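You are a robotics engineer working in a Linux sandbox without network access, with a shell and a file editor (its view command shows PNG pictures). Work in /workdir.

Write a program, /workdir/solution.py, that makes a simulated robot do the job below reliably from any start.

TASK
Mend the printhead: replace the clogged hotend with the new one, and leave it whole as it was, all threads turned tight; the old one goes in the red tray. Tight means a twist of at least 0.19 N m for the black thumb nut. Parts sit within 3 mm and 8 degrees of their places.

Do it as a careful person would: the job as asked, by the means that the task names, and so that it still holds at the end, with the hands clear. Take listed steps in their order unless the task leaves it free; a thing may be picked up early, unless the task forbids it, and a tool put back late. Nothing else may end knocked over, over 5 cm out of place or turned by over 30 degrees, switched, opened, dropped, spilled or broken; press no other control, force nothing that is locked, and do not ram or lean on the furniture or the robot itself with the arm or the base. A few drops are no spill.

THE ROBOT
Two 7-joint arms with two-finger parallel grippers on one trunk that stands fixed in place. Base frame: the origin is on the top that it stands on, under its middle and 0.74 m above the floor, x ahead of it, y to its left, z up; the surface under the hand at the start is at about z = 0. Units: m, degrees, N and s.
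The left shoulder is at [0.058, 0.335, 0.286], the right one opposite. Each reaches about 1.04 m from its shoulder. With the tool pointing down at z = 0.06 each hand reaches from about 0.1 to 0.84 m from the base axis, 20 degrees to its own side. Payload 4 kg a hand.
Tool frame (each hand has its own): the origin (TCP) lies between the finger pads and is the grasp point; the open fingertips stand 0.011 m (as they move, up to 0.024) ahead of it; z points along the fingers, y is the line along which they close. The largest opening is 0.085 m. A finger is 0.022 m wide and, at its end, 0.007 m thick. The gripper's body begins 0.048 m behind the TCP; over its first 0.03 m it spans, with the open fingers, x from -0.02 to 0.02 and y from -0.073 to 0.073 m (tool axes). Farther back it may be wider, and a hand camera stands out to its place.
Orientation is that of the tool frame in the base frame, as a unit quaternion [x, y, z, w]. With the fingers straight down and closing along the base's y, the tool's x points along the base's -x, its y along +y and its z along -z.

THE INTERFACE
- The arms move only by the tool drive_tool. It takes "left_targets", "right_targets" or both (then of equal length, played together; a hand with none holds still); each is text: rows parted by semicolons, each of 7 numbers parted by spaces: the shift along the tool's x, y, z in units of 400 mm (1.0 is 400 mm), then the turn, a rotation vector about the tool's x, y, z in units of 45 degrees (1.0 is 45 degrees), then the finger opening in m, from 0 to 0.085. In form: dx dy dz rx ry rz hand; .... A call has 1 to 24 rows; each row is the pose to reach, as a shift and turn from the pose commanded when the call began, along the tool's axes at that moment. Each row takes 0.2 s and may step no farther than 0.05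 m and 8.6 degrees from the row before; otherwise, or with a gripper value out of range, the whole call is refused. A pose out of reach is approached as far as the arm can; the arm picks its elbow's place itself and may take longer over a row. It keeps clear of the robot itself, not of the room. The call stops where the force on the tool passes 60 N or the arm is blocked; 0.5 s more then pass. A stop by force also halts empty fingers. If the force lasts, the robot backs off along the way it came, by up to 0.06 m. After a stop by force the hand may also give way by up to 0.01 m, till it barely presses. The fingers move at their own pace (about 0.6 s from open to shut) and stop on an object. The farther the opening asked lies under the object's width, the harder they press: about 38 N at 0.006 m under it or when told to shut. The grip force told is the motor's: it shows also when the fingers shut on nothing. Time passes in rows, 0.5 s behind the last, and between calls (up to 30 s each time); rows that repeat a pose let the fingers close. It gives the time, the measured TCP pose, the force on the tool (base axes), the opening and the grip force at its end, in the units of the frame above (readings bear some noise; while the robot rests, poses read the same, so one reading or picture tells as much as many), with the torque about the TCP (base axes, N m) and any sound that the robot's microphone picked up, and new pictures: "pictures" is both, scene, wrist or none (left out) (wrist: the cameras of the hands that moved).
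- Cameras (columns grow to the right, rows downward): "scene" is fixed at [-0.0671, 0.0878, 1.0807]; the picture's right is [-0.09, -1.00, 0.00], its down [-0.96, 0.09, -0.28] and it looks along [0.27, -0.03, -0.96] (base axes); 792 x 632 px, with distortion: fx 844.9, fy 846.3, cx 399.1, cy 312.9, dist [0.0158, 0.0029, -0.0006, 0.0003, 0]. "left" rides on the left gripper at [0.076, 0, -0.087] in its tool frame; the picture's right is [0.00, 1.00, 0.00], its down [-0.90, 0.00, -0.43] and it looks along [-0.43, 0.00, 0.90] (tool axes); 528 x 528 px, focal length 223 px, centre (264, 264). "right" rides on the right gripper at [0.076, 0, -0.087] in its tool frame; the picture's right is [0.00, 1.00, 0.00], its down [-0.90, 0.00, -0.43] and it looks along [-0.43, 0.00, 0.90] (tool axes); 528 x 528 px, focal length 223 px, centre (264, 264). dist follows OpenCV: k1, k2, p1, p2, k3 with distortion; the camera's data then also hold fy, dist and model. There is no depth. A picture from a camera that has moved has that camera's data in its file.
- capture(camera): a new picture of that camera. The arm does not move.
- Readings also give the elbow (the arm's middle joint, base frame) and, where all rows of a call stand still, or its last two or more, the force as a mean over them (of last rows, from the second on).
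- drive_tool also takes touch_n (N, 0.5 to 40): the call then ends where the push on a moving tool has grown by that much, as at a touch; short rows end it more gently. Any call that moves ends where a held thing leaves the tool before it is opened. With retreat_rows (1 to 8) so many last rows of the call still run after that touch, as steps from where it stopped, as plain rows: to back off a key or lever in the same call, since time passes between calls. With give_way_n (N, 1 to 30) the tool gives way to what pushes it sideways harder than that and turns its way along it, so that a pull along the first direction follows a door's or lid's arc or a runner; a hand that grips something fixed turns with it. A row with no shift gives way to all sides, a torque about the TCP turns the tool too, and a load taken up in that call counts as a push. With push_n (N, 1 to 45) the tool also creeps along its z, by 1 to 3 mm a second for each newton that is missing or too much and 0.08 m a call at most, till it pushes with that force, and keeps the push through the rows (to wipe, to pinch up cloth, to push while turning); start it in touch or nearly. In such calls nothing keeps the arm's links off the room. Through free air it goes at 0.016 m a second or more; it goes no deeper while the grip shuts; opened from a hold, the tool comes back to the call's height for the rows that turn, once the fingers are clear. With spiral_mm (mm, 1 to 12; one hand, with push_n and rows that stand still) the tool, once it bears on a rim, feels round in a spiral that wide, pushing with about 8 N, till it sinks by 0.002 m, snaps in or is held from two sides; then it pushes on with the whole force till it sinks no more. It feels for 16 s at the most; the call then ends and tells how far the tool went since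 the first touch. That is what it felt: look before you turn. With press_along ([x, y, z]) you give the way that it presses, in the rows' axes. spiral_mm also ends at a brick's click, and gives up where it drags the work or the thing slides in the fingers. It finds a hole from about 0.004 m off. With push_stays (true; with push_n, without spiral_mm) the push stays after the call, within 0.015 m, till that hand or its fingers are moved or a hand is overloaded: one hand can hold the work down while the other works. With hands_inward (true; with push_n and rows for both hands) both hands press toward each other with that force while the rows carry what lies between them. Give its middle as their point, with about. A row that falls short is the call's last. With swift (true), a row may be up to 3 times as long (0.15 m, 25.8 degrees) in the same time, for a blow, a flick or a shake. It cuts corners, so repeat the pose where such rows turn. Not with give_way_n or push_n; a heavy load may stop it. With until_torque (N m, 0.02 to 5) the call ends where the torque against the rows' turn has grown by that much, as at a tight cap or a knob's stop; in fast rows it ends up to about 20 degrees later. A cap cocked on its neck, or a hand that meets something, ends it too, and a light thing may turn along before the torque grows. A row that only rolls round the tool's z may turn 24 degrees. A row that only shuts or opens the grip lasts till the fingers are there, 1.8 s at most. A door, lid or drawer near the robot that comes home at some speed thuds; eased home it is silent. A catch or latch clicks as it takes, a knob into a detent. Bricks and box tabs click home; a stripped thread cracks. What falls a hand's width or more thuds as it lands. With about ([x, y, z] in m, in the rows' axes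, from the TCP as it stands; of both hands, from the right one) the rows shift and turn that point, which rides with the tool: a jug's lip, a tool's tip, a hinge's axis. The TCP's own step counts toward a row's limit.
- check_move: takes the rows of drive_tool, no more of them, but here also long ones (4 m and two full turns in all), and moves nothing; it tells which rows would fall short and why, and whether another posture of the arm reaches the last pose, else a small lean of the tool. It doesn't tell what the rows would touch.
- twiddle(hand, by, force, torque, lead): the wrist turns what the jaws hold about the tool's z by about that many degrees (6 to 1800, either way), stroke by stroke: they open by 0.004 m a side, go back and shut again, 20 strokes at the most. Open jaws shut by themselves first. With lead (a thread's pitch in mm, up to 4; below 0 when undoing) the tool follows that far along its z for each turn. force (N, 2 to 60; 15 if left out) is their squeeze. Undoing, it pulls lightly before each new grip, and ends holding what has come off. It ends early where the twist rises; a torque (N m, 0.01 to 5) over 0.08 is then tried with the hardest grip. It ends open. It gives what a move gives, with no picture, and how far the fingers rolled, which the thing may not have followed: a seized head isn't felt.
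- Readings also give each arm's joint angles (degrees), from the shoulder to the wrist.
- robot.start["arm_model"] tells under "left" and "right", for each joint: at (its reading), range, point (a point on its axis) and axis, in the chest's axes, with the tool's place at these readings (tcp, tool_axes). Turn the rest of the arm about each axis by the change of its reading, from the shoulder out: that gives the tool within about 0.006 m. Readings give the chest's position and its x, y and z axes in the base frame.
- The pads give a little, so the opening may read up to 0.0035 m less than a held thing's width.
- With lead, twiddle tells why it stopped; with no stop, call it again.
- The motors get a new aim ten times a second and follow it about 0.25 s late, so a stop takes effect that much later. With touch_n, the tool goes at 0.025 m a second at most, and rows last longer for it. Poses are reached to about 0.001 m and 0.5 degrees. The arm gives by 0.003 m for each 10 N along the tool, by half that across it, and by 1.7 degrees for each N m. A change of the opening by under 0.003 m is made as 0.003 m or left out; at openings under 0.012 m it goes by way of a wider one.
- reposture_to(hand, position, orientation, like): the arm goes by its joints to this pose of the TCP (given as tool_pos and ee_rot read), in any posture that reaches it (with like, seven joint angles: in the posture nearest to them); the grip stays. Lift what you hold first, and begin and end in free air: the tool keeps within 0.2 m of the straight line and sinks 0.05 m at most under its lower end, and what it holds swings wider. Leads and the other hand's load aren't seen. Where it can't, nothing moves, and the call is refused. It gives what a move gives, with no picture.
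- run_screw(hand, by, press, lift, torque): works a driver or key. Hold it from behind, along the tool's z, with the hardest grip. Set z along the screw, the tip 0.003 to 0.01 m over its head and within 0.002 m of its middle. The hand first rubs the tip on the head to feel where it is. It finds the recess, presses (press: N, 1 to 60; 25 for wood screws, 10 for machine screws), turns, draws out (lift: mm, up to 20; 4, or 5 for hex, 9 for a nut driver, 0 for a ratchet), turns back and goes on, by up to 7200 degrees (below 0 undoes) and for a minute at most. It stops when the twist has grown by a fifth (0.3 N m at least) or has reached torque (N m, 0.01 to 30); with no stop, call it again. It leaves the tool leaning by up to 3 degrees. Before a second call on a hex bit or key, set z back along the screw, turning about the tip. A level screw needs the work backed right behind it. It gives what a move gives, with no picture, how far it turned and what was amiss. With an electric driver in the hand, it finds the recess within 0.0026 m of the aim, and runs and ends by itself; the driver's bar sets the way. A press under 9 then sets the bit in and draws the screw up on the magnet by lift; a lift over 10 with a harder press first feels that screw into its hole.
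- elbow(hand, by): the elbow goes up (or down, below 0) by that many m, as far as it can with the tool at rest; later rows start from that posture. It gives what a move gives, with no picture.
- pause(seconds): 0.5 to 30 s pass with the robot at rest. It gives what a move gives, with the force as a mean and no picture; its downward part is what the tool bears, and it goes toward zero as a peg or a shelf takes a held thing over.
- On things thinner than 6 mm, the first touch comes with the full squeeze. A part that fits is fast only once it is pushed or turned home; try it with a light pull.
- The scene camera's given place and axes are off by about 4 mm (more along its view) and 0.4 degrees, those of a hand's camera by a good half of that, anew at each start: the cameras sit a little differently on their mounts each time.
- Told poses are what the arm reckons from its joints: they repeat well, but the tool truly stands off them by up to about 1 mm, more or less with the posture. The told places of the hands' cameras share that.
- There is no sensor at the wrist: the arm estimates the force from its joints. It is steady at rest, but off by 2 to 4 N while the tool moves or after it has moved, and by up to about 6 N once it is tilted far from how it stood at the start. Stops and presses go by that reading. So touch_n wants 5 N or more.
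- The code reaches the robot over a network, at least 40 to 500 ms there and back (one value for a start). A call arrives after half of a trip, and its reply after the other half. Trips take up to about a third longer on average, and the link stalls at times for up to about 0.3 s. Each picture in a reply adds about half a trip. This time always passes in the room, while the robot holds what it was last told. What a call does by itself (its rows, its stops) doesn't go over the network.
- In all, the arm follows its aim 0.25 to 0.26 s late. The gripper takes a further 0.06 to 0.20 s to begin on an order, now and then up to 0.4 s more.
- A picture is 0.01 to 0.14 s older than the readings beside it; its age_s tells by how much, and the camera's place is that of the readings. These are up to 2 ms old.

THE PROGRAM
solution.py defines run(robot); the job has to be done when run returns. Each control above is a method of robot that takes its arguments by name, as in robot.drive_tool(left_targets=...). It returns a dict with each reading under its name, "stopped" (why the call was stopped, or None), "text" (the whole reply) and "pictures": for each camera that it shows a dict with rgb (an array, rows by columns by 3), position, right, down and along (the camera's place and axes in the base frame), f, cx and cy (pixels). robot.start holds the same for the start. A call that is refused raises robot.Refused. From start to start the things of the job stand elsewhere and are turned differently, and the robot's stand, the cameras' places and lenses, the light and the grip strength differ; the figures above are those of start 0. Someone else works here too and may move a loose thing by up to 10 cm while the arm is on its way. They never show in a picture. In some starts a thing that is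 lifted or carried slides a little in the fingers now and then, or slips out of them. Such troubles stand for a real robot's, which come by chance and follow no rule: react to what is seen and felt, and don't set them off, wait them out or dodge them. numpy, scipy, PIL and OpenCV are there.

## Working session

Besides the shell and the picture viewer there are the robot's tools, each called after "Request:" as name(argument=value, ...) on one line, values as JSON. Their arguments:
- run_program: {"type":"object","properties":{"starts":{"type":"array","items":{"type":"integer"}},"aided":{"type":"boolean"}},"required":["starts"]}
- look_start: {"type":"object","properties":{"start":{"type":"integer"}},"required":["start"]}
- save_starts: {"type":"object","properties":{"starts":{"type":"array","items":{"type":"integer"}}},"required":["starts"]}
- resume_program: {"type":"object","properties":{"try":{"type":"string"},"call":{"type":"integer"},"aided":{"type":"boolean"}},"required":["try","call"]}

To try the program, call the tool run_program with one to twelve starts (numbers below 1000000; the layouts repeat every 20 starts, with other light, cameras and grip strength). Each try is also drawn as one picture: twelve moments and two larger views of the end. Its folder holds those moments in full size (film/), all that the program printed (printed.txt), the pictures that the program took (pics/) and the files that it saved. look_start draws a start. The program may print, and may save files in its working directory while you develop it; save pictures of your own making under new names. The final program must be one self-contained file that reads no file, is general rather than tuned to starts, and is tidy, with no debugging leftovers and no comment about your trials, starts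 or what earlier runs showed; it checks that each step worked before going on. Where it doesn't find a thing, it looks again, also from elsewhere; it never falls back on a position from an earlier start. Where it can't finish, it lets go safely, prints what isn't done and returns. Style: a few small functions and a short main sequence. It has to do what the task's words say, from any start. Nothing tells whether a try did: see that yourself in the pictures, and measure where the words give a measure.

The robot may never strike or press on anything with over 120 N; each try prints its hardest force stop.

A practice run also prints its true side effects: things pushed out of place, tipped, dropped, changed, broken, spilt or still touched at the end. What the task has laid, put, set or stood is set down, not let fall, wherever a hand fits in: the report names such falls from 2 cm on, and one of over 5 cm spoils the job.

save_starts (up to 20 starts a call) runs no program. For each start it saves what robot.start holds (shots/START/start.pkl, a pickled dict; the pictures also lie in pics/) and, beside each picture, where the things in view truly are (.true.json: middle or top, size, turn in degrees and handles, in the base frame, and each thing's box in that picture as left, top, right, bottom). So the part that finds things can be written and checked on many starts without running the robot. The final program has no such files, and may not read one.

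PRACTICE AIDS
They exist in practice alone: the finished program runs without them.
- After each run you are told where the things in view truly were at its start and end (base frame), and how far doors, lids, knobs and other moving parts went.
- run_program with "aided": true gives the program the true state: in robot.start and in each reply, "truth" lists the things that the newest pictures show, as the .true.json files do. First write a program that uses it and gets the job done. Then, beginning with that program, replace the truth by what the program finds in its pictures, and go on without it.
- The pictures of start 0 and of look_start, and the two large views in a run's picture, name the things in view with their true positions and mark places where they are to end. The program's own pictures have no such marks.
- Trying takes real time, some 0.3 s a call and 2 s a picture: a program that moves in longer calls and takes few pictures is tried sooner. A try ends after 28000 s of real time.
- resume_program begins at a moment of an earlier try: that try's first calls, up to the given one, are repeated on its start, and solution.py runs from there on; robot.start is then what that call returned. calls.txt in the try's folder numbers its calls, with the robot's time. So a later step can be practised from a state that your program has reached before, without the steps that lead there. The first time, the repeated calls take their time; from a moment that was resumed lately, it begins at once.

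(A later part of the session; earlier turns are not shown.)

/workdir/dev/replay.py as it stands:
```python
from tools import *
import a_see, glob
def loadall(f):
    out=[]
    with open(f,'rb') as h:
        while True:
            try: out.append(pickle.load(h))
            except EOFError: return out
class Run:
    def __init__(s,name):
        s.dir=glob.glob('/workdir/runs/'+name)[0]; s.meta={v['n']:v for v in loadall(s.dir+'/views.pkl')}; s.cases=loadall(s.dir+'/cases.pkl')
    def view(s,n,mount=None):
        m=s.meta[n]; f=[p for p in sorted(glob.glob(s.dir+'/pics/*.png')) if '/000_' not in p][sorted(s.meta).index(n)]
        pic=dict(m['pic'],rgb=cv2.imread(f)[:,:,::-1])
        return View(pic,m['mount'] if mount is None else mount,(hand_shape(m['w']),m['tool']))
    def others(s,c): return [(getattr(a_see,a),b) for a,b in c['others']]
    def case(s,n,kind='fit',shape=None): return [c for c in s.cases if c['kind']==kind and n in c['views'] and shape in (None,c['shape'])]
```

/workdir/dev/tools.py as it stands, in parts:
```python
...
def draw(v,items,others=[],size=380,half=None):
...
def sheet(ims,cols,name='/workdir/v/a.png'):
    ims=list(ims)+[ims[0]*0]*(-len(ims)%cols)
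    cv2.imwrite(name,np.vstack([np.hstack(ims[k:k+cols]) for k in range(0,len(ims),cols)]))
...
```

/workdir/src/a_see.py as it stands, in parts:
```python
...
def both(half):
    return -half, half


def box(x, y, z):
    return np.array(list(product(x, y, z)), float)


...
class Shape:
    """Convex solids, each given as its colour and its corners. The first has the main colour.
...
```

View /workdir/v/a.png

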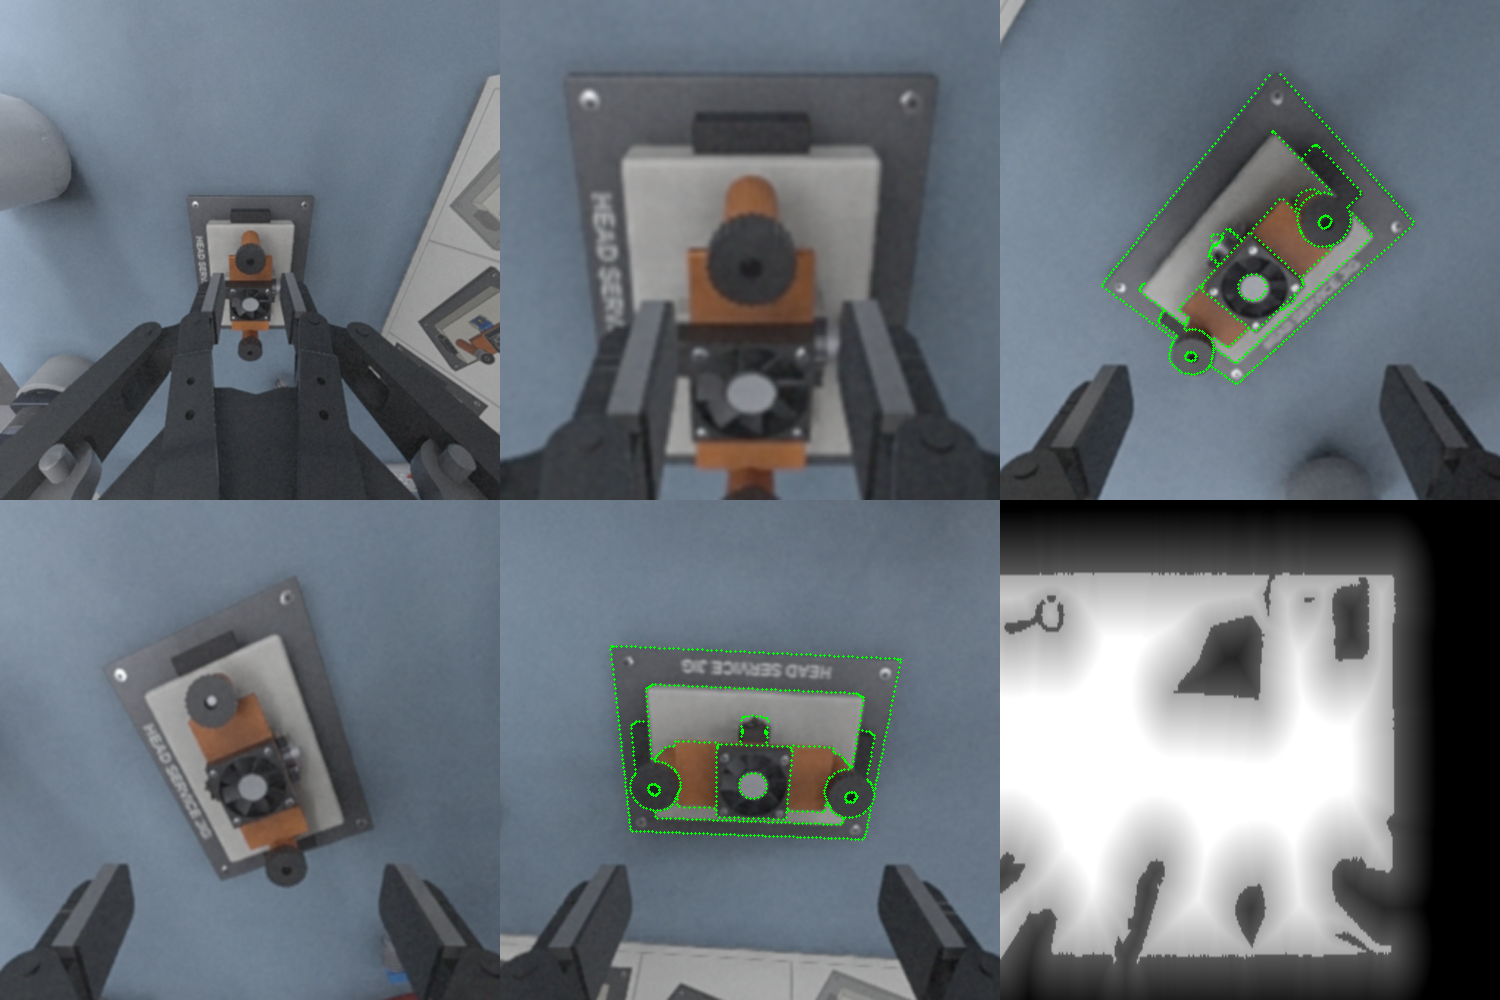

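```bash
cd /workdir && grep -v -e ' repo ' -e '   alt' runs/010_start6/log.txt | cut -c1-190 | awk '$1>330 || /hunt|fit HEAD/' | sed 's/ j \[.*\]//' | head -150
```

```text
   0.0   hunt HEAD [0, 0, 0] (279.8 255.0 -0.0 y-90 t0.0) s0.65 
  31.5   hunt HEAD [6, 8, 10] (281.0 249.6 -0.0 y91 t0.0) s1.20 
  54.1   hunt HEAD [15, 17, 19] (281.0 252.1 -0.0 y89 t0.0) s1.16 
  54.1   fit HEAD [15, 17, 19] (281.0 252.1 -0.0 y89 t0.0) -> (281.0 251.5 -0.0 y90 t0.0) m0.85 
  73.4   hunt TRAY [22, 24, 26] (292.7 -99.0 0.0 y-90 t0.0) s0.62 TRUE [ 290. -100.   14.] y-90 t0
 100.1   hunt TRAY [31, 33, 35] (292.0 -97.2 0.0 y180 t0.0) s0.77 TRUE [ 290. -100.   14.] y-90 t0
 125.0   hunt NEW_HOTEND [40, 42, 44] (228.9 422.9 14.5 y-69 t169.1) s0.46 TRUE [228. 422.  11.] y108 t0
 150.1   hunt NEW_HOTEND [50, 52, 54] (228.7 423.8 12.1 y-73 t108.6) s0.44 TRUE [228. 422.  11.] y108 t0
 378.1    #64 twid r 1 by=-1800 [280.7 302.6  98.7] F [ 0 -1 -3] w24.0 g46 fingers rolled: -720.0 strokes: 5 stopped: it has come off its thread and is still 
 378.1 park
 378.1 plan_set_down
 378.1   down (385.0 240.0 7.1 y30 t0.0) lean 0 cpu 0.0
 381.2    #65 driv r 12 [385.1 240.2  39.5] F [ 4 -2  1] w24.0 g45
 384.2    #66 driv r 11 touch_n=7 [385.3 240.8  24.9] F [ 1 -1  1] w24.0 g46 stopped in row 11 (right hand): TOUCH
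 384.2 release
 385.2    #67 driv r 1 [385.  239.7  24.7] F [ 2  0 -1] w34.0 g0
 386.6    #68 driv r 4 [384.7 239.8  59.9] F [ 2 -2 -3] w34.0 g0
 386.6   fit NUT [69] (385.4 240.9 7.1 y30 t0.0) -> (384.8 241.3 7.1 y27 t0.0) m0.92 TRUE [384. 240.   7.] y45 t0
 386.6 attempt thumb nut
 386.6 take_off thumb nut
 386.6 grasp thumb nut
 386.6 plan_grip thumb nut
 386.6   grip w25 askew 0 lean 0 bite [ 0.   0.  16.5] cpu 0.1
 390.4    #70 driv r 14 [280.6 198.7 132.2] F [ 2 -1 -1] w34.0 g0
 391.2    #71 driv r 1 [280.7 198.7 131.8] F [ 2 -1 -1] w34.0 g0
 391.2   fit NUT [72] (281.1 199.5 69.0 y-90 t0.0) -> (281.4 199.8 68.8 y-89 t0.0) m0.86 TRUE [280. 198.  69.] y-90 t0
 391.2 plan_grip thumb nut
 391.2   grip w25 askew 0 lean 0 bite [ 0.  -0.  16.5] cpu 0.1
 392.9    #73 driv r 4 [280.8 198.6 111.3] F [0 0 1] w34.0 g0
 392.9   fit NUT [74] (281.4 199.8 68.8 y-89 t0.0) -> (281.6 199.2 68.6 y-89 t0.0) m0.75 TRUE [280. 198.  69.] y-90 t0
 396.4    #75 driv r 13 touch_n=7 [281.1 198.4  86.3] F [-1 -2  1] w34.0 g0
 397.8    #76 driv r 1 [280.8 198.3  86.5] F [ 0 -1  1] w24.0 g45
 472.9    #77 twid r 1 by=-1800 [281.  198.3  89.4] F [ 0 -1 -2] w36.0 g0 fingers rolled: -870.0 strokes: 6
 542.6    #78 twid r 1 by=-1800 [281.  198.1  91.3] F [ 2  0 -2] w36.0 g0 fingers rolled: -720.0 strokes: 5
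 611.4    #79 twid r 1 by=-1800 [280.2 198.2  98.7] F [ 0 -1 -2] w24.0 g46 fingers rolled: -720.0 strokes: 5 stopped: it has come off its thread and is still 
 611.4 park
 611.4 plan_set_down
 611.4   down (280.0 120.0 7.1 y90 t0.0) lean 0 cpu 0.0
 617.2    #80 driv r 24 [280.9 156.4  67.9] F [ 2  0 -1] w24.0 g46
 621.8    #81 driv r 20 [279.8 120.4  38.8] F [ 2 -1  0] w24.0 g35
 624.7    #82 driv r 11 touch_n=7 [280.2 120.7  22. ] F [ 1 -2  2] w24.0 g35 stopped in row 11 (right hand): TOUCH
 624.7 release
 625.7    #83 driv r 1 [280.4 120.9  23.4] F [ 2 -2  4] w34.8 g0
 627.0    #84 driv r 4 [280.7 120.9  57.1] F [ 1 -2 -4] w34.4 g0
 627.0   fit NUT [85] (280.2 120.1 7.1 y90 t0.0) -> (284.7 120.0 5.5 y92 t0.0) m0.74 TRUE [284. 120.   7.] y114 t180
 627.0 attempt fan cover
 627.0 take_off fan cover
 627.0 grasp fan cover
 627.0 plan_grip fan cover
 627.0   grip w40 askew 0 lean 0 bite [ 0.   0.  15.1] cpu 0.1
 632.7    #86 driv r 23 [280.9 251.6 118. ] F [ 2 -3  0] w34.4 g0
 633.9    #87 driv r 1 [280.9 251.8 119.2] F [ 1 -3  0] w50.4 g0
 633.9   fit COVER [88] (281.0 251.5 46.0 y-90 t0.0) -> (281.2 251.6 45.8 y-90 t0.0) m0.91 TRUE [280. 250.  46.] y-90 t0
 633.9 plan_grip fan cover
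 633.9   grip w40 askew 0 lean 0 bite [ 0.   0.  15.1] cpu 0.1
 635.3    #89 driv r 3 [281.1 252.7  99. ] F [ 0 -1 -1] w50.4 g0
 635.3   fit COVER [90] (281.2 251.6 45.8 y-90 t0.0) -> (280.8 251.4 46.2 y-90 t0.0) m0.87 TRUE [280. 250.  46.] y-90 t0
 638.8    #91 driv r 13 touch_n=7 [281.  251.4  73.6] F [ 0 -2  0] w50.4 g0
 640.4    #92 driv r 1 [281.1 251.4  73.7] F [ 0 -2  0] w40.0 g45
 640.4 park
 640.4 plan_set_down
 640.4   down (135.0 165.0 20.1 y-90 t0.0) lean 0 cpu 0.1
 644.6    #93 driv r 17 [134.6 164.9  61.4] F [ 3 -2 -1] w40.0 g45
 647.2    #94 driv r 10 touch_n=7 [134.7 165.6  47.6] F [ 2  0 -1] w40.0 g46 stopped in row 10 (right hand): TOUCH
 647.2 release
 648.2    #95 driv r 1 [134.7 165.4  47.5] F [ 2  0 -1] w50.0 g0
 649.6    #96 driv r 4 [134.3 164.9  83.2] F [ 2  0 -1] w50.0 g0
 649.6   fit COVER [97] (134.7 165.7 20.2 y-90 t0.0) -> (134.6 166.1 19.6 y-90 t0.0) m0.91 TRUE [134. 164.  20.] y-90 t0
 649.6 attempt clogged hotend
 649.6 scrap clogged hotend
 649.6 grasp clogged hotend red tray
 649.6 plan_grip clogged hotend
 649.6   grip w22 askew 0 lean 0 bite [-0.   0.  16.7] cpu 0.1
 653.3    #98 driv r 14 [280.  251.5  98.8] F [ 1 -1 -1] w50.0 g0
 654.3    #99 driv r 1 [280.1 251.3  98.6] F [ 1 -1 -1] w32.0 g0
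 654.3   fit OLD_HOTEND [100] (279.9 251.5 37.0 y-90 t0.0) -> (279.6 251.6 37.2 y-90 t0.0) m0.67 TRUE [279. 250.  37.] y-90 t0
 654.3 plan_grip clogged hotend
 654.3   grip w22 askew 0 lean 0 bite [-0.   0.  16.7] cpu 0.1
 655.7    #101 driv r 3 [279.8 251.3  79.3] F [ 2 -1  0] w32.0 g0
 655.7   fit OLD_HOTEND [102] (279.6 251.6 37.2 y-90 t0.0) -> (279.8 251.4 37.7 y-90 t0.0) m0.66 TRUE [279. 250.  37.] y-90 t0
 659.1    #103 driv r 13 touch_n=7 [279.6 250.6  54. ] F [0 0 2] w32.0 g0
 660.7    #104 driv r 1 [279.7 250.8  54.3] F [0 0 1] w22.0 g45
 660.7 plan_set_down
 660.7   down (290.9 -98.2 14.7 y-105 t0.0) lean 1 cpu 0.1
 662.8    #105 driv r 24 [294.9 206.4 114.1] F [-1 -1  0] w13.2 g0 stopped in row 7 (right hand): the held thing left the tool
 662.8 PRINT Trouble: the clogged hotend left the fingers.
 665.3    #106 driv r 9 [295.1 205.4 280.5] F [ 1 -2  0] w13.2 g0
 666.7    #107 driv r 1 [295.1 205.2 279.7] F [ 2 -1  0] w85.2 g0
 680.7   hunt OLD_HOTEND [109, 111, 113] (266.4 197.4 34.8 y170 t158.4) s0.23 TRUE [266. 197.  37.] y167 t168
 685.6    #114 driv r 10 [265.2 195.4 105. ] F [ 3 -2 -2] w85.2 g0
 700.1   hunt OLD_HOTEND [116, 118, 120] (266.8 199.1 38.6 y-12 t81.7) s0.25 TRUE [266. 197.  37.] y167 t168
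 700.1 scrap clogged hotend
 700.1 grasp clogged hotend red tray
 700.1 plan_grip clogged hotend
 700.1   grip w64 askew 0 lean 12 bite [-4.  -0.  10.3] cpu 0.3
 705.5    #121 driv r 8 [281.8 195.2  90.6] F [ 3 -1  1] w85.2 g0
 706.4    #122 driv r 1 [281.9 195.2  90.9] F [ 3 -1  1] w74.4 g0
 706.4   fit OLD_HOTEND [123] (266.6 198.8 38.1 y-13 t12.4) -> (266.2 198.5 37.6 y-13 t12.2) m0.62 TRUE [266. 197.  37.] y167 t168
 706.4 plan_grip clogged hotend
 706.4   grip w64 askew 0 lean 12 bite [-0.   0.  12.3] cpu 0.2
 708.0    #124 driv r 3 [273.3 195.9  73.8] F [ 1 -1 -2] w74.4 g0
 708.0   fit OLD_HOTEND [125] (266.2 198.5 37.6 y-13 t12.2) -> (266.3 198.9 37.4 y-13 t11.3) m0.63 TRUE [266. 197.  37.] y167 t168
 711.4    #126 driv r 13 touch_n=7 [268.8 198.1  49.5] F [1 0 0] w74.4 g0
 713.4    #127 driv r 1 [269.5 199.8  52.4] F [2 1 3] w64.4 g45
 713.4 plan_set_down
 713.4   down (290.9 -98.2 14.7 y-30 t0.0) lean 0 cpu 0.1
 719.2    #128 driv r 24 [301.8 -50.8  64.9] F [ 1 -1 -1] w64.0 g45
 720.8    #129 driv r 5 [291.  -98.5  67.4] F [ 2  0 -1] w64.0 g45
 720.8   fit TRAY [130] (290.9 -98.2 0.0 y0 t0.0) -> (289.9 -98.3 -1.4 y-0 t0.0) m0.75 TRUE [ 290. -100.   14.] y-90 t0
 720.8 plan_set_down
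 720.8   down (289.9 -98.3 13.3 y-30 t0.0) lean 0 cpu 0.0
 722.5    #131 driv r 4 [290.5 -98.1  39.3] F [0 0 1] w64.0 g45
 724.4    #132 driv r 10 touch_n=7 [290.4 -98.6  31.7] F [-1 -1  2] w64.0 g45 stopped in row 7 (right hand): TOUCH
 725.7    #133 driv r 7 touch_n=7 [290.6 -98.3  31.6] F [-1  0  2] w64.0 g45 stopped in row 4 (right hand): TOUCH
 727.1    #134 driv r 6 touch_n=7 [290.5 -98.3  31.5] F [ 0 -1  1] w64.0 g45 stopped in row 4 (right hand): TOUCH
 727.1 release
 728.0    #135 driv r 1 [290.1 -98.8  31.4] F [1 0 0] w74.8 g0
 729.4    #136 driv r 4 [289.8 -99.   66. ] F [ 3 -1 -2] w74.8 g0
 729.4   fit OLD_HOTEND [137] (290.4 -98.1 13.4 y-30 t0.0) -> (290.2 -98.1 13.7 y-29 t0.0) m0.51 TRUE [ 290. -100.   15.] y150 t180
 729.4 attempt new hotend
 729.4 put_on new hotend
 729.4 grasp new hotend printhead
 729.4 plan_grip new hotend
 729.4   grip w64 askew 18 lean 18 bite [-0.   0.  10.3] cpu 0.0
 735.3    #138 driv r 24 [283.2 302.4  62.3] F [ 1 -2 -1] w74.8 g0
 737.2    #139 driv r 6 [231.6 407.1  61. ] F [ 2 -2 -2] w74.8 g0
 737.2 PRINT Trouble: the arm was held up on its way.
 737.2 put_on new hotend
 737.2 grasp new hotend printhead
 737.2 plan_grip new hotend
 737.2   grip w64 askew 18 lean 18 bite [-0.   0.  10.3] cpu 0.0
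 738.5    #140 driv r 3 [233.8 406.8  65. ] F [ 1 -1 -1] w74.8 g0
 738.5   fit NEW_HOTEND [141] (228.6 423.5 12.3 y109 t0.0) -> (228.9 424.3 11.3 y108 t0.0) m0.69 TRUE [228. 422.  11.] y108 t0
 738.5 plan_grip new hotend
 738.5   grip w64 askew 18 lean 18 bite [-0.   0.  10.3] cpu 0.0
 740.1    #142 driv r 3 [231.8 413.5  44.7] F [ 2 -1 -3] w74.8 g0
 740.1   fit NEW_HOTEND [143] (228.9 424.3 11.3 y108 t0.0) -> (228.8 423.6 10.4 y109 t0.0) m0.66 TRUE [228. 422.  11.] y108 t0
 743.5    #144 driv r 13 touch_n=7 [229.5 420.8  19.9] F [ 3 -2  1] w74.8 g0
 745.4    #145 driv r 1 [230.2 421.   21.8] F [2 0 2] w64.0 g46
 745.4 park
 745.4 plan_set_down
 745.4   down (220.0 105.0 12.6 y75 t0.0) lean 18 cpu 0.0
 751.2    #146 driv r 24 [224.4 130.6  41.7] F [ 3 -1 -2] w64.0 g45
 752.4    #147 driv r 3 [220.1 101.8  35.3] F [ 1  0 -2] w64.0 g46
 754.4    #148 driv r 10 touch_n=7 [220.6 102.1  24. ] F [ 3 -1  0] w64.0 g45 stopped in row 7 (right hand): TOUCH
 754.4 release
 755.4    #149 driv r 1 [220.6 102.1  24. ] F [ 2 -1  0] w74.8 g0
 756.8    #150 driv r 4 [218.   91.   57.2] F [ 0 -2 -2] w74.8 g0
 761.2    #151 driv r 19 [219.3 104.8  80.9] F [ 1 -1 -1] w74.8 g0
 762.2    #152 driv r 1 [219.3 104.8  80.9] F [ 1 -1 -1] w85.2 g0
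```

```bash
cd /workdir && grep -v -e ' repo ' -e '   alt' runs/010_start6/log.txt | cut -c1-190 | awk '$1>762' | sed 's/ j \[.*\]//' | grep -v -e plan_ -e ' release' -e ' grasp' | head -70; cat > dev/t5.py <<'E'
from replay import *
r=Run('010_start6'); ims=[]
for n in (69,85,137,100):
    c=r.case(n)[0]; v=r.view(n); sh=getattr(a_see,c['shape'])
    ims+=[draw(v,[(sh,c['out'][0])],[(Shape(('hand',box(both(900),both(900),both(900)))),np.eye(4))],400),draw(v,[(sh,c['out'][0])],r.others(c),400)]
sheet(ims,4)
E
cd dev && python3 t5.py
```

```text
 762.2    #152 driv r 1 [219.3 104.8  80.9] F [ 1 -1 -1] w85.2 g0
 777.7   hunt NEW_HOTEND [154, 156, 158] (222.0 105.8 10.7 y164 t89.9) s0.57 TRUE [221. 104.  11.] y75 t0
 777.7   grip w22 askew 0 lean 0 bite [-0.   0.  16.7] cpu 0.1
 782.3    #159 driv r 6 [222.  105.8  73.1] F [ 0 -1  1] w85.2 g0
 783.5    #160 driv r 1 [222.  105.8  73. ] F [ 0 -1  1] w32.4 g0
 783.5   fit NEW_HOTEND [161] (221.5 105.8 11.3 y76 t0.0) -> (221.4 105.7 11.2 y75 t0.0) m0.81 TRUE [221. 104.  11.] y75 t0
 783.5   grip w22 askew 0 lean 0 bite [-0.   0.  16.7] cpu 0.1
 785.0    #162 driv r 3 [221.9 105.6  52.8] F [ 0 -2  0] w32.4 g0
 785.0   fit NEW_HOTEND [163] (221.4 105.7 11.2 y75 t0.0) -> (221.4 105.9 11.6 y75 t0.0) m0.84 TRUE [221. 104.  11.] y75 t0
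 788.4    #164 driv r 13 touch_n=7 [221.6 105.7  28.2] F [ 3 -1  0] w32.4 g0
 790.1    #165 driv r 1 [221.7 105.8  28.3] F [ 3 -1  0] w22.0 g45
 790.1 line_up
 792.7    #166 driv r 24 [238.7 149.3  68. ] F [ 0 -1 -1] w12.8 g0 stopped in row 9 (right hand): the held thing left the tool
 792.7 PRINT Trouble: the new hotend left the fingers.
 796.1    #167 driv r 14 [240.1 149.6 279.9] F [ 0  0 -2] w12.8 g0
 797.5    #168 driv r 1 [240.1 149.5 279.7] F [ 0  0 -2] w85.2 g0
 812.0   hunt NEW_HOTEND [170, 172, 174] (249.4 125.8 14.8 y-78 t115.9) s0.54 TRUE [248. 123.  11.] y112 t76
 816.5    #175 driv r 10 [250.1 124.9  84.1] F [ 1 -2  1] w85.2 g0
 830.8   hunt NEW_HOTEND [177, 179, 181] (249.1 125.1 13.3 y-82 t107.7) s0.57 TRUE [248. 123.  11.] y112 t76
 830.8 put_on new hotend
 830.8   grip w22 askew 0 lean 7 bite [-0.   0.  16.7] cpu 0.1
 839.8    #182 driv r 24 [251.3 119.7  77. ] F [ 1 -1  0] w85.2 g0
 842.6    #183 driv r 11 [252.5 117.5  72.2] F [ 1 -1 -1] w85.2 g0
 843.8    #184 driv r 1 [252.5 117.5  72.3] F [ 1 -1 -1] w32.4 g0
 843.8   fit NEW_HOTEND [185] (248.8 124.6 11.4 y112 t7.4) -> (248.9 125.1 11.3 y113 t7.4) m0.58 TRUE [248. 123.  11.] y112 t76
 843.8   grip w22 askew 0 lean 7 bite [-0.   0.  16.7] cpu 0.1
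 845.3    #186 driv r 3 [251.9 120.4  52.1] F [ 2 -2 -1] w32.4 g0
 845.3   fit NEW_HOTEND [187] (248.9 125.1 11.3 y113 t7.4) -> (249.2 124.7 11.2 y113 t7.8) m0.60 TRUE [248. 123.  11.] y112 t76
 848.7    #188 driv r 13 touch_n=7 [250.7 123.5  27.3] F [ 3 -2  0] w32.4 g0
 850.7    #189 driv r 1 [250.9 123.5  27.7] F [ 3 -2  1] w22.0 g45
 850.7 line_up
 856.9    #190 driv r 24 [274.7 227.3 112.9] F [ 2 -2 -1] w22.0 g45
 858.7    #191 driv r 6 [279.8 251.2  73.4] F [ 2 -1  0] w22.0 g45
 858.7   fit NEW_HOTEND [192] (279.9 251.1 57.2 y-90 t0.2) -> (280.2 251.9 55.5 y-90 t1.8) m0.53 TRUE [280. 250.  56.] y-82 t69
 858.7   fit JIG [192] (281.0 251.5 -0.0 y-90 t0.0) -> (280.4 251.4 -0.0 y-90 t0.0) m0.68 
 860.0    #193 driv r 2 [279.1 249.8  69.9] F [ 2 -2 -2] w22.0 g45
 860.0   fit NEW_HOTEND [194] (279.8 251.0 52.0 y-90 t0.2) -> (279.9 251.4 52.8 y-90 t0.8) m0.43 TRUE [280. 250.  53.] y-84 t67
 860.0 PRINT Trouble: the new hotend has shifted in the fingers.
 860.0 park
 860.0   down (220.0 105.0 10.7 y-90 t0.0) lean 2 cpu 0.0
 863.8    #195 driv r 14 [219.3 103.9  42.4] F [ 2  1 -1] w22.0 g45
 866.5    #196 driv r 11 touch_n=7 [219.  103.8  28.7] F [1 0 1] w22.0 g45 stopped in row 10 (right hand): TOUCH
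 867.5    #197 driv r 1 [219.  103.8  28.6] F [1 0 0] w32.0 g0
 868.8    #198 driv r 4 [218.5 102.6  63.8] F [ 3 -2 -3] w32.0 g0
 868.8 put_on new hotend
 868.8   grip w22 askew 0 lean 0 bite [-0.   0.  16.7] cpu 0.1
 870.1    #199 driv r 3 [219.1 104.8  72.6] F [1 0 0] w32.0 g0
 870.1   fit NEW_HOTEND [200] (219.7 105.0 10.7 y-90 t0.0) -> (220.7 107.5 10.6 y-93 t0.0) m0.48 TRUE [219. 110.  11.] y91 t101
 870.1 PRINT Trouble: the new hotend is not where it should be.
 873.2    #201 driv r 11 [219.5 104.5 280. ] F [ 1  0 -1] w32.0 g0
 874.6    #202 driv r 1 [219.4 104.3 279.8] F [ 2 -1  0] w85.2 g0
 889.3   hunt NEW_HOTEND [204, 206, 208] (220.0 111.9 12.6 y81 t120.5) s0.59 TRUE [219. 110.  11.] y91 t101
 894.9    #209 driv r 10 [219.9 109.7  82.3] F [1 0 0] w85.2 g0
 909.2   hunt NEW_HOTEND [211, 213, 215] (219.8 111.9 12.1 y-89 t76.3) s0.59 TRUE [219. 110.  11.] y91 t101
 909.2 put_on new hotend
 909.2   grip w64 askew 42 lean 36 bite [-0.   0.  12.3] cpu 0.1
 916.4    #216 driv r 13 [220.8  77.9  57.5] F [ 2 -3 -2] w85.2 g0
 917.4    #217 driv r 1 [220.7  77.8  57.4] F [ 2 -3 -2] w74.4 g0
 917.4   fit NEW_HOTEND [218] (219.9 111.7 11.1 y-89 t78.3) -> (219.7 112.5 10.7 y-88 t80.1) m0.57 TRUE [219. 110.  11.] y91 t101
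 917.4   grip w64 askew 42 lean 38 bite [-0.   0.  12.3] cpu 0.1
 923.3    #219 driv r 24 [220.   89.9  49. ] F [ 2 -3 -4] w74.4 g0
 924.1    #220 driv r 1 [219.9  89.5  39.9] F [ 1 -2 -2] w74.4 g0
 924.1   fit NEW_HOTEND [221] (219.7 112.5 10.7 y-88 t80.1) -> (220.2 111.5 10.2 y-92 t77.0) m0.63 TRUE [219. 110.  11.] y91 t101
 927.6    #222 driv r 13 touch_n=7 [220.5 104.7  20.5] F [ 3 -3 -2] w74.4 g0
 929.1    #223 driv r 1 [221.3 104.5  22.1] F [ 4 -1  1] w64.0 g46
 929.1 park
 929.1   down (220.0 105.0 13.0 y165 t0.0) lean 42 cpu 0.2
 934.5    #224 driv r 21 [228.2 102.9  35.5] F [3 0 0] w64.0 g45
 937.1    #225 driv r 10 touch_n=7 [228.5 103.   21. ] F [2 0 2] w64.0 g46 stopped in row 10 (right hand): TOUCH
 938.1    #226 driv r 1 [228.5 103.   21. ] F [2 0 1] w74.8 g0
```

View /workdir/v/a.png

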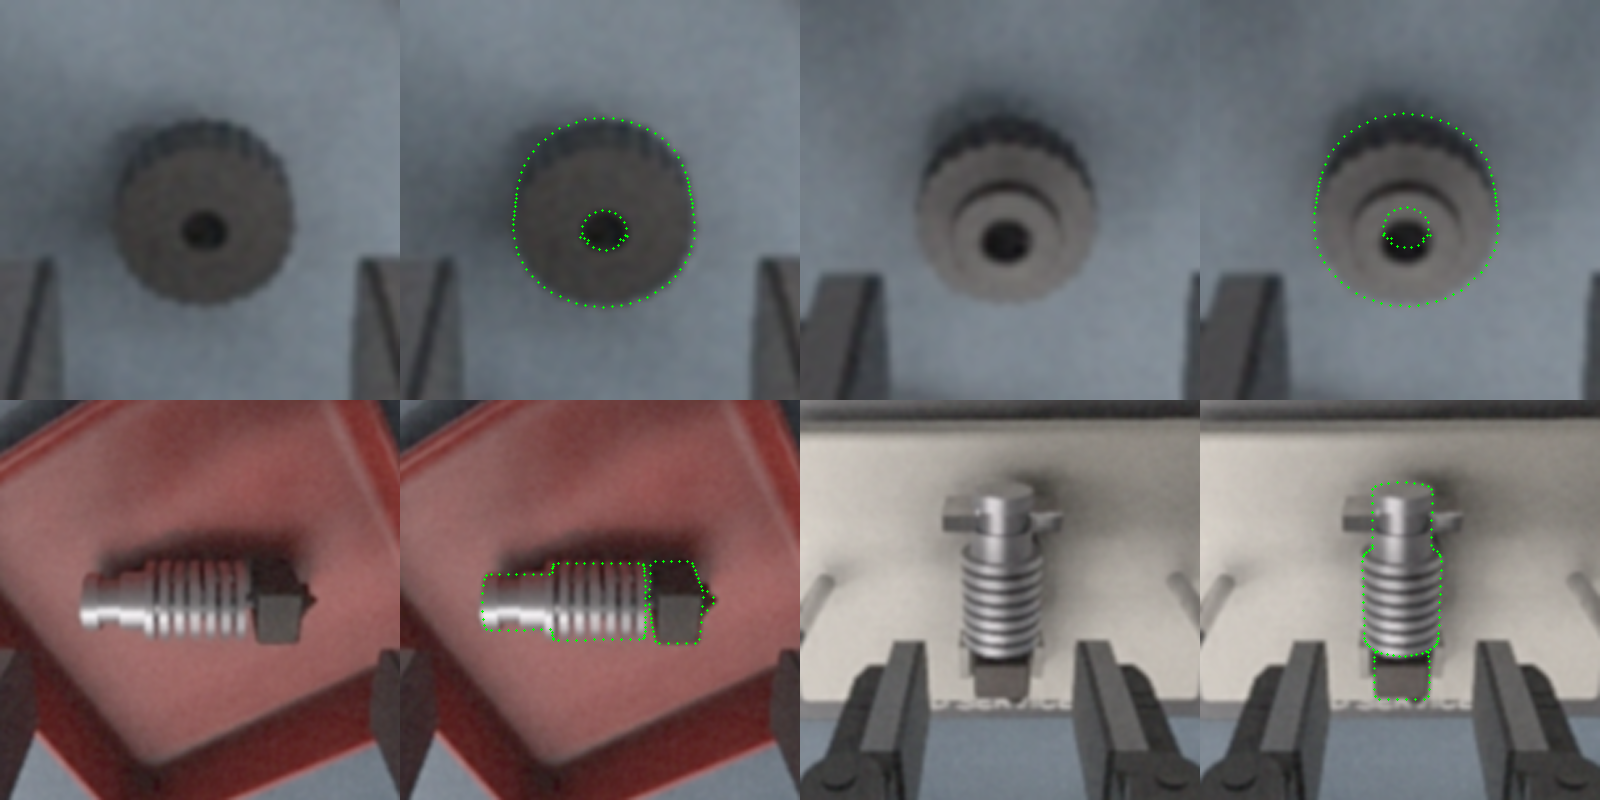

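```bash
cd /workdir && cat > dev/lg <<'E'
#!/bin/sh
# lg run from to [pattern]
awk -v a=$2 -v b=$3 '$1>=a && $1<=b' /workdir/runs/$1/log.txt | grep -E "${4:-.}" | grep -v -E ' repo |   alt| plan_| release$| grasp | park$| line_up$' | sed -e 's/ j \[[^]]*\]//' -e 's/  */ /g' -e 's/stopped in row/@/' -e 's/(right hand)//' -e 's/(left hand)//' | cut -c1-170
E
chmod +x dev/lg; dev/lg 010_start6 938 1075 'fit|hunt|PRINT|touch|push' | head -40; echo; dev/lg 010_start9 0 60 'fit|hunt'; dev/lg 010_start9 335 350; dev/lg 010_start9 0 2000 PRINT
```

```text
 964.5 hunt NEW_HOTEND [233, 235, 237] (185.6 57.8 11.0 y-19 t92.7) s0.59 TRUE [185. 57. 11.] y-17 t180
 973.5 fit NEW_HOTEND [240] (185.8 58.6 11.3 y164 t0.0) -> (185.4 58.5 11.2 y164 t0.0) m0.82 TRUE [185. 57. 11.] y-17 t180
 975.1 fit NEW_HOTEND [242] (185.4 58.5 11.2 y164 t0.0) -> (185.3 58.3 10.9 y164 t0.0) m0.77 TRUE [185. 57. 11.] y-17 t180
 978.6 #243 driv r 13 touch_n=7 [185.2 58.1 27.2] F [0 0 1] w31.6 g0
 984.7 fit NEW_HOTEND [246] (279.7 251.8 56.6 y-90 t0.1) -> (280.2 253.0 58.2 y-90 t0.2) m0.77 TRUE [280. 251. 57.] y90 t180
 984.7 fit JIG [246] (280.4 251.4 -0.0 y-90 t0.0) -> (281.5 252.2 -0.0 y-90 t0.0) m0.78 
 986.4 fit NEW_HOTEND [248] (280.7 252.3 51.3 y-90 t0.2) -> (280.8 252.1 51.2 y-90 t0.3) m0.76 TRUE [281. 250. 50.] y90 t180
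 986.4 fit JIG [248] (281.5 252.2 -0.0 y-90 t0.0) -> (281.2 251.9 -0.0 y-90 t0.0) m0.88 
 989.3 #250 driv r 10 touch_n=7 [279.9 250.4 62.4] F [0 0 0] w21.6 g45 @ 6 : TOUCH
 996.9 #251 driv r 3 push_n=8 spiral_mm=3 [278.4 251.1 53.4] F [3 0 0] w22.0 g45 the right tool went since the first touch: [-0.0015, 0.0004, -0.0088] @ 3 : it sank and b
 998.3 #252 driv r 3 touch_n=7 [278.4 251. 53.4] F [2 0 1] w21.6 g46 @ 3 : TOUCH
1000.6 fit NEW_HOTEND [255] (278.7 252.0 38.6 y-90 t0.0) -> (278.5 252.0 39.4 y-91 t2.3) m0.67 TRUE [278. 250. 37.] y90 t180
1000.6 PRINT Trouble: the new hotend sits badly.
1002.2 fit NEW_HOTEND [257] (278.5 252.0 39.4 y-91 t2.3) -> (278.9 252.0 39.2 y-90 t2.0) m0.74 TRUE [278. 250. 37.] y90 t180
1003.8 fit NEW_HOTEND [259] (278.9 252.0 39.2 y-90 t2.0) -> (278.4 251.9 39.5 y-91 t2.5) m0.72 TRUE [278. 250. 37.] y90 t180
1007.2 #260 driv r 13 touch_n=7 [278.4 251.9 55.9] F [1 0 0] w32.0 g0
1010.1 fit NEW_HOTEND [263] (280.1 252.4 57.2 y-90 t0.1) -> (280.3 253.5 55.5 y-90 t2.5) m0.69 TRUE [280. 252. 54.] y90 t177
1010.1 fit JIG [263] (281.2 251.9 -0.0 y-90 t0.0) -> (281.2 252.0 -0.0 y-90 t0.0) m0.85 
1011.5 fit NEW_HOTEND [265] (280.6 252.0 52.3 y-90 t0.2) -> (280.6 252.6 52.4 y-90 t1.2) m0.72 TRUE [280. 250. 51.] y90 t179
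1011.5 fit JIG [265] (281.2 252.0 -0.0 y-90 t0.0) -> (281.5 252.2 -0.0 y-90 t0.0) m0.84 
1014.2 #267 driv r 10 touch_n=7 [280. 251. 65.2] F [ 2 -1 1] w22.0 g45 @ 5 : TOUCH
1021.1 #268 driv r 3 push_n=8 spiral_mm=3 [278.4 250.6 56.8] F [1 0 3] w22.0 g45 the right tool went since the first touch: [-0.0015, -0.0004, -0.0084] @ 3 : it sank and 
1022.6 #269 driv r 3 touch_n=7 [278.4 250.7 56.8] F [1 0 3] w22.0 g45 @ 3 : TOUCH
1025.0 fit NEW_HOTEND [272] (278.9 252.1 38.7 y-89 t0.0) -> (279.0 251.8 40.2 y-90 t2.5) m0.77 TRUE [279. 250. 37.] y90 t180
1025.0 PRINT Trouble: the new hotend sits badly.
1030.7 PRINT Not done: put the new hotend in; put the fan cover back; screw a thumb nut on tight; screw a thumb nut on tight

 0.0 hunt HEAD [0, 0, 0] (302.3 120.5 -0.0 y-132 t0.0) s0.98 
 30.6 hunt HEAD [6, 8, 10] (305.1 119.9 -0.0 y-133 t0.0) s1.14 
 48.7 hunt HEAD [13, 15, 17] (299.8 120.7 -0.0 y-135 t0.0) s1.09 
 48.7 fit HEAD [13, 15, 17] (299.8 120.7 -0.0 y-135 t0.0) -> (302.3 121.2 -0.0 y-135 t0.0) m0.85 
 343.9 #58 twid r 1 by=-1800 [340.1 157. 98.8] F [0 0 0] w24.0 g48 fingers rolled: -540.0 strokes: 4 stopped: it has come off its thread and is still held
 343.9 down (395.0 210.0 7.1 y75 t0.0) lean 0 cpu 0.1
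 346.7 #59 driv r 10 [392.9 207.3 53.4] F [0 0 0] w24.0 g48 right hand out of reach, approached as far as the arm can: row 9 (row 9: joint 7 at its end (1 is at the shoul
 346.7 PRINT Trouble: the arm was held up on its way.
 346.7 down (395.0 210.0 7.1 y120 t0.0) lean 0 cpu 0.0
 349.0 #60 driv r 24 [392.4 207.6 51.5] F [-1 -1 1] w16.4 g0 @ 8 : the held thing left the tool
 349.0 PRINT Trouble: the thumb nut left the fingers.
 346.7 PRINT Trouble: the arm was held up on its way.
 349.0 PRINT Trouble: the thumb nut left the fingers.
 656.9 PRINT Trouble: the clogged hotend left the fingers.
 753.0 PRINT Trouble: the new hotend sits badly.
 784.4 PRINT Trouble: the new hotend sits badly.
 813.3 PRINT Trouble: the new hotend sits badly.
 835.3 PRINT Trouble: the new hotend sits badly.
 865.3 PRINT Trouble: the new hotend sits badly.
 919.9 PRINT Trouble: the new hotend does not go home.
 932.9 PRINT Not done: put the new hotend in; put the fan cover back; screw a thumb nut on tight; screw a thumb nut on tight
```

```bash
cd /workdir && dev/lg 010_start9 725 790 'fit|hunt|PRINT|touch|push' | head -40; dev/lg 010_start9 870 921 'fit|hunt|PRINT|touch|push'; cat > dev/t5.py <<'E'
from replay import *
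r=Run('010_start6'); ims=[]
NO=[(Shape(('hand',box(both(900),both(900),both(900)))),np.eye(4))]
for n in (163,242,154,156,158,233,235,237,177,179,181,187):
    c=r.case(n)[0]; v=r.view(n); sh=getattr(a_see,c['shape'])
    ims+=[draw(v,[(sh,c['out'][0])],NO,400)]
sheet(ims,4)
E
cd dev && python3 t5.py
```

```text
 726.5 fit NEW_HOTEND [150] (358.4 36.0 11.7 y-8 t0.0) -> (358.5 35.9 11.6 y-8 t0.0) m0.76 TRUE [360. 35. 11.] y-8 t0
 727.9 fit NEW_HOTEND [152] (358.5 35.9 11.6 y-8 t0.0) -> (358.7 36.1 11.9 y-8 t0.0) m0.71 TRUE [360. 35. 11.] y-8 t0
 731.3 #153 driv r 13 touch_n=7 [358.9 35.2 28.6] F [ 0 0 -1] w31.6 g0
 737.3 fit NEW_HOTEND [156] (301.9 121.2 56.8 y-135 t0.3) -> (301.9 121.4 58.5 y-136 t2.6) m0.66 TRUE [302. 122. 56.] y-135 t1
 737.3 fit JIG [156] (302.3 121.2 -0.0 y-135 t0.0) -> (301.6 122.2 -0.0 y-135 t0.0) m0.67 
 739.0 fit NEW_HOTEND [158] (301.7 123.0 52.7 y-135 t0.3) -> (301.6 122.9 52.1 y-135 t1.0) m0.67 TRUE [302. 123. 50.] y-135 t2
 739.0 fit JIG [158] (301.6 122.2 -0.0 y-135 t0.0) -> (301.7 121.8 -0.0 y-135 t0.0) m0.72 
 741.5 #160 driv r 10 touch_n=7 [301.8 122.3 65.5] F [-1 -1 0] w22.0 g47 @ 4 : TOUCH
 749.4 #161 driv r 3 push_n=8 spiral_mm=3 [303.2 120.1 54.7] F [0 0 1] w22.0 g47 the right tool went since the first touch: [0.0016, -0.0023, -0.0105] @ 3 : it sank and b
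 750.7 #162 driv r 4 touch_n=7 [303.2 120.1 54.7] F [0 0 2] w22.0 g47 @ 4 : TOUCH
 753.0 fit NEW_HOTEND [165] (303.3 119.8 39.1 y-135 t0.0) -> (302.7 120.6 39.1 y-135 t2.2) m0.75 TRUE [304. 120. 37.] y-135 t0
 753.0 PRINT Trouble: the new hotend sits badly.
 754.5 fit NEW_HOTEND [167] (302.7 120.6 39.1 y-135 t2.2) -> (302.5 120.7 39.0 y-135 t3.9) m0.65 TRUE [304. 120. 37.] y-135 t0
 756.0 fit NEW_HOTEND [169] (302.5 120.7 39.0 y-135 t3.9) -> (302.4 120.9 39.1 y-135 t4.6) m0.76 TRUE [304. 120. 37.] y-135 t0
 759.4 #170 driv r 13 touch_n=7 [301.8 121.9 55.8] F [ 0 0 -1] w32.0 g0
 762.4 fit NEW_HOTEND [173] (301.3 123.0 57.2 y-135 t0.1) -> (301.5 122.9 57.0 y-135 t2.5) m0.69 TRUE [302. 123. 55.] y-135 t5
 762.4 fit JIG [173] (301.7 121.8 -0.0 y-135 t0.0) -> (302.4 121.2 -0.0 y-135 t0.0) m0.71 
 763.8 fit NEW_HOTEND [175] (302.1 122.1 52.2 y-135 t0.3) -> (302.3 122.1 52.1 y-135 t0.6) m0.69 TRUE [303. 122. 50.] y-135 t3
 763.8 fit JIG [175] (302.4 121.2 -0.0 y-135 t0.0) -> (302.2 121.6 -0.0 y-135 t0.0) m0.71 
 766.5 #177 driv r 10 touch_n=7 [300.3 122.9 65.5] F [0 0 0] w22.0 g47 @ 5 : TOUCH
 776.3 #178 driv r 3 push_n=8 spiral_mm=3 [301.8 120.7 62.5] F [0 0 0] w22.0 g47 the right tool went since the first touch: [0.0012, -0.0021, -0.003] @ 3 : it sank and be
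 777.7 #179 driv r 7 touch_n=7 [301.8 120.7 62.5] F [0 0 1] w22.0 g46 @ 4 : TOUCH
 780.7 #180 driv r 3 push_n=8 spiral_mm=3 [302.1 121.5 55.5] F [-1 0 1] w22.0 g47 the right tool went since the first touch: [0.0006, 0.0005, -0.0068] @ 3 : it sank and b
 782.0 #181 driv r 3 touch_n=7 [302.1 121.5 55.5] F [-1 -1 1] w22.0 g47 @ 3 : TOUCH
 784.4 fit NEW_HOTEND [184] (303.0 121.0 38.5 y-136 t0.0) -> (302.4 121.2 38.7 y-136 t2.6) m0.71 TRUE [304. 121. 37.] y-136 t0
 784.4 PRINT Trouble: the new hotend sits badly.
 871.9 fit NEW_HOTEND [239] (300.9 122.8 40.0 y-135 t2.3) -> (302.2 121.2 39.8 y-135 t4.4) m0.64 TRUE [303. 121. 37.] y-135 t0
 873.4 fit NEW_HOTEND [241] (302.2 121.2 39.8 y-135 t4.4) -> (302.3 121.0 39.7 y-135 t5.5) m0.76 TRUE [303. 121. 37.] y-135 t0
 877.0 #242 driv r 13 touch_n=7 [301.4 122.3 55.5] F [ 0 -1 0] w32.0 g0
 879.6 fit NEW_HOTEND [245] (302.0 122.5 57.0 y-135 t0.3) -> (302.3 122.3 55.8 y-136 t3.4) m0.63 TRUE [302. 123. 53.] y-135 t5
 879.6 fit JIG [245] (302.9 121.2 -0.0 y-135 t0.0) -> (303.3 120.3 -0.0 y-135 t0.0) m0.59 
 880.9 fit NEW_HOTEND [247] (303.0 121.8 51.6 y-136 t0.3) -> (303.0 121.7 52.1 y-136 t1.5) m0.70 TRUE [303. 122. 49.] y-135 t3
 880.9 fit JIG [247] (303.3 120.3 -0.0 y-135 t0.0) -> (303.4 120.0 -0.0 y-135 t0.0) m0.60 
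 884.5 #249 driv r 10 touch_n=7 [303. 122.4 57.1] F [-1 0 0] w22.0 g47 @ 10 : TOUCH
 901.6 #250 driv r 3 push_n=8 spiral_mm=3 [302.7 121.8 56.1] F [-2 1 9] w22.0 g47 the right tool went since the first touch: [-0.0006, -0.0009, -0.0009]
 903.0 #251 driv r 4 touch_n=7 [302.7 121.8 56.4] F [0 1 1] w22.0 g47 @ 4 : TOUCH
 910.3 #252 driv r 3 push_n=8 spiral_mm=3 [302.5 122.5 56.3] F [ 0 -2 1] w22.0 g47 the right tool went since the first touch: [-0.0002, 0.001, 0.0] @ 3 : it sank and bear
 911.6 #253 driv r 4 touch_n=7 [302.4 122.6 56.3] F [ 0 -1 1] w22.0 g46 @ 4 : TOUCH
 919.9 #254 driv r 3 push_n=8 spiral_mm=3 [302.8 121.8 56.1] F [-1 -2 -1] w22.0 g46 the right tool went since the first touch: [0.0003, -0.0009, 0.0001] @ 3 : it sank and
 919.9 PRINT Trouble: the new hotend does not go home.
```

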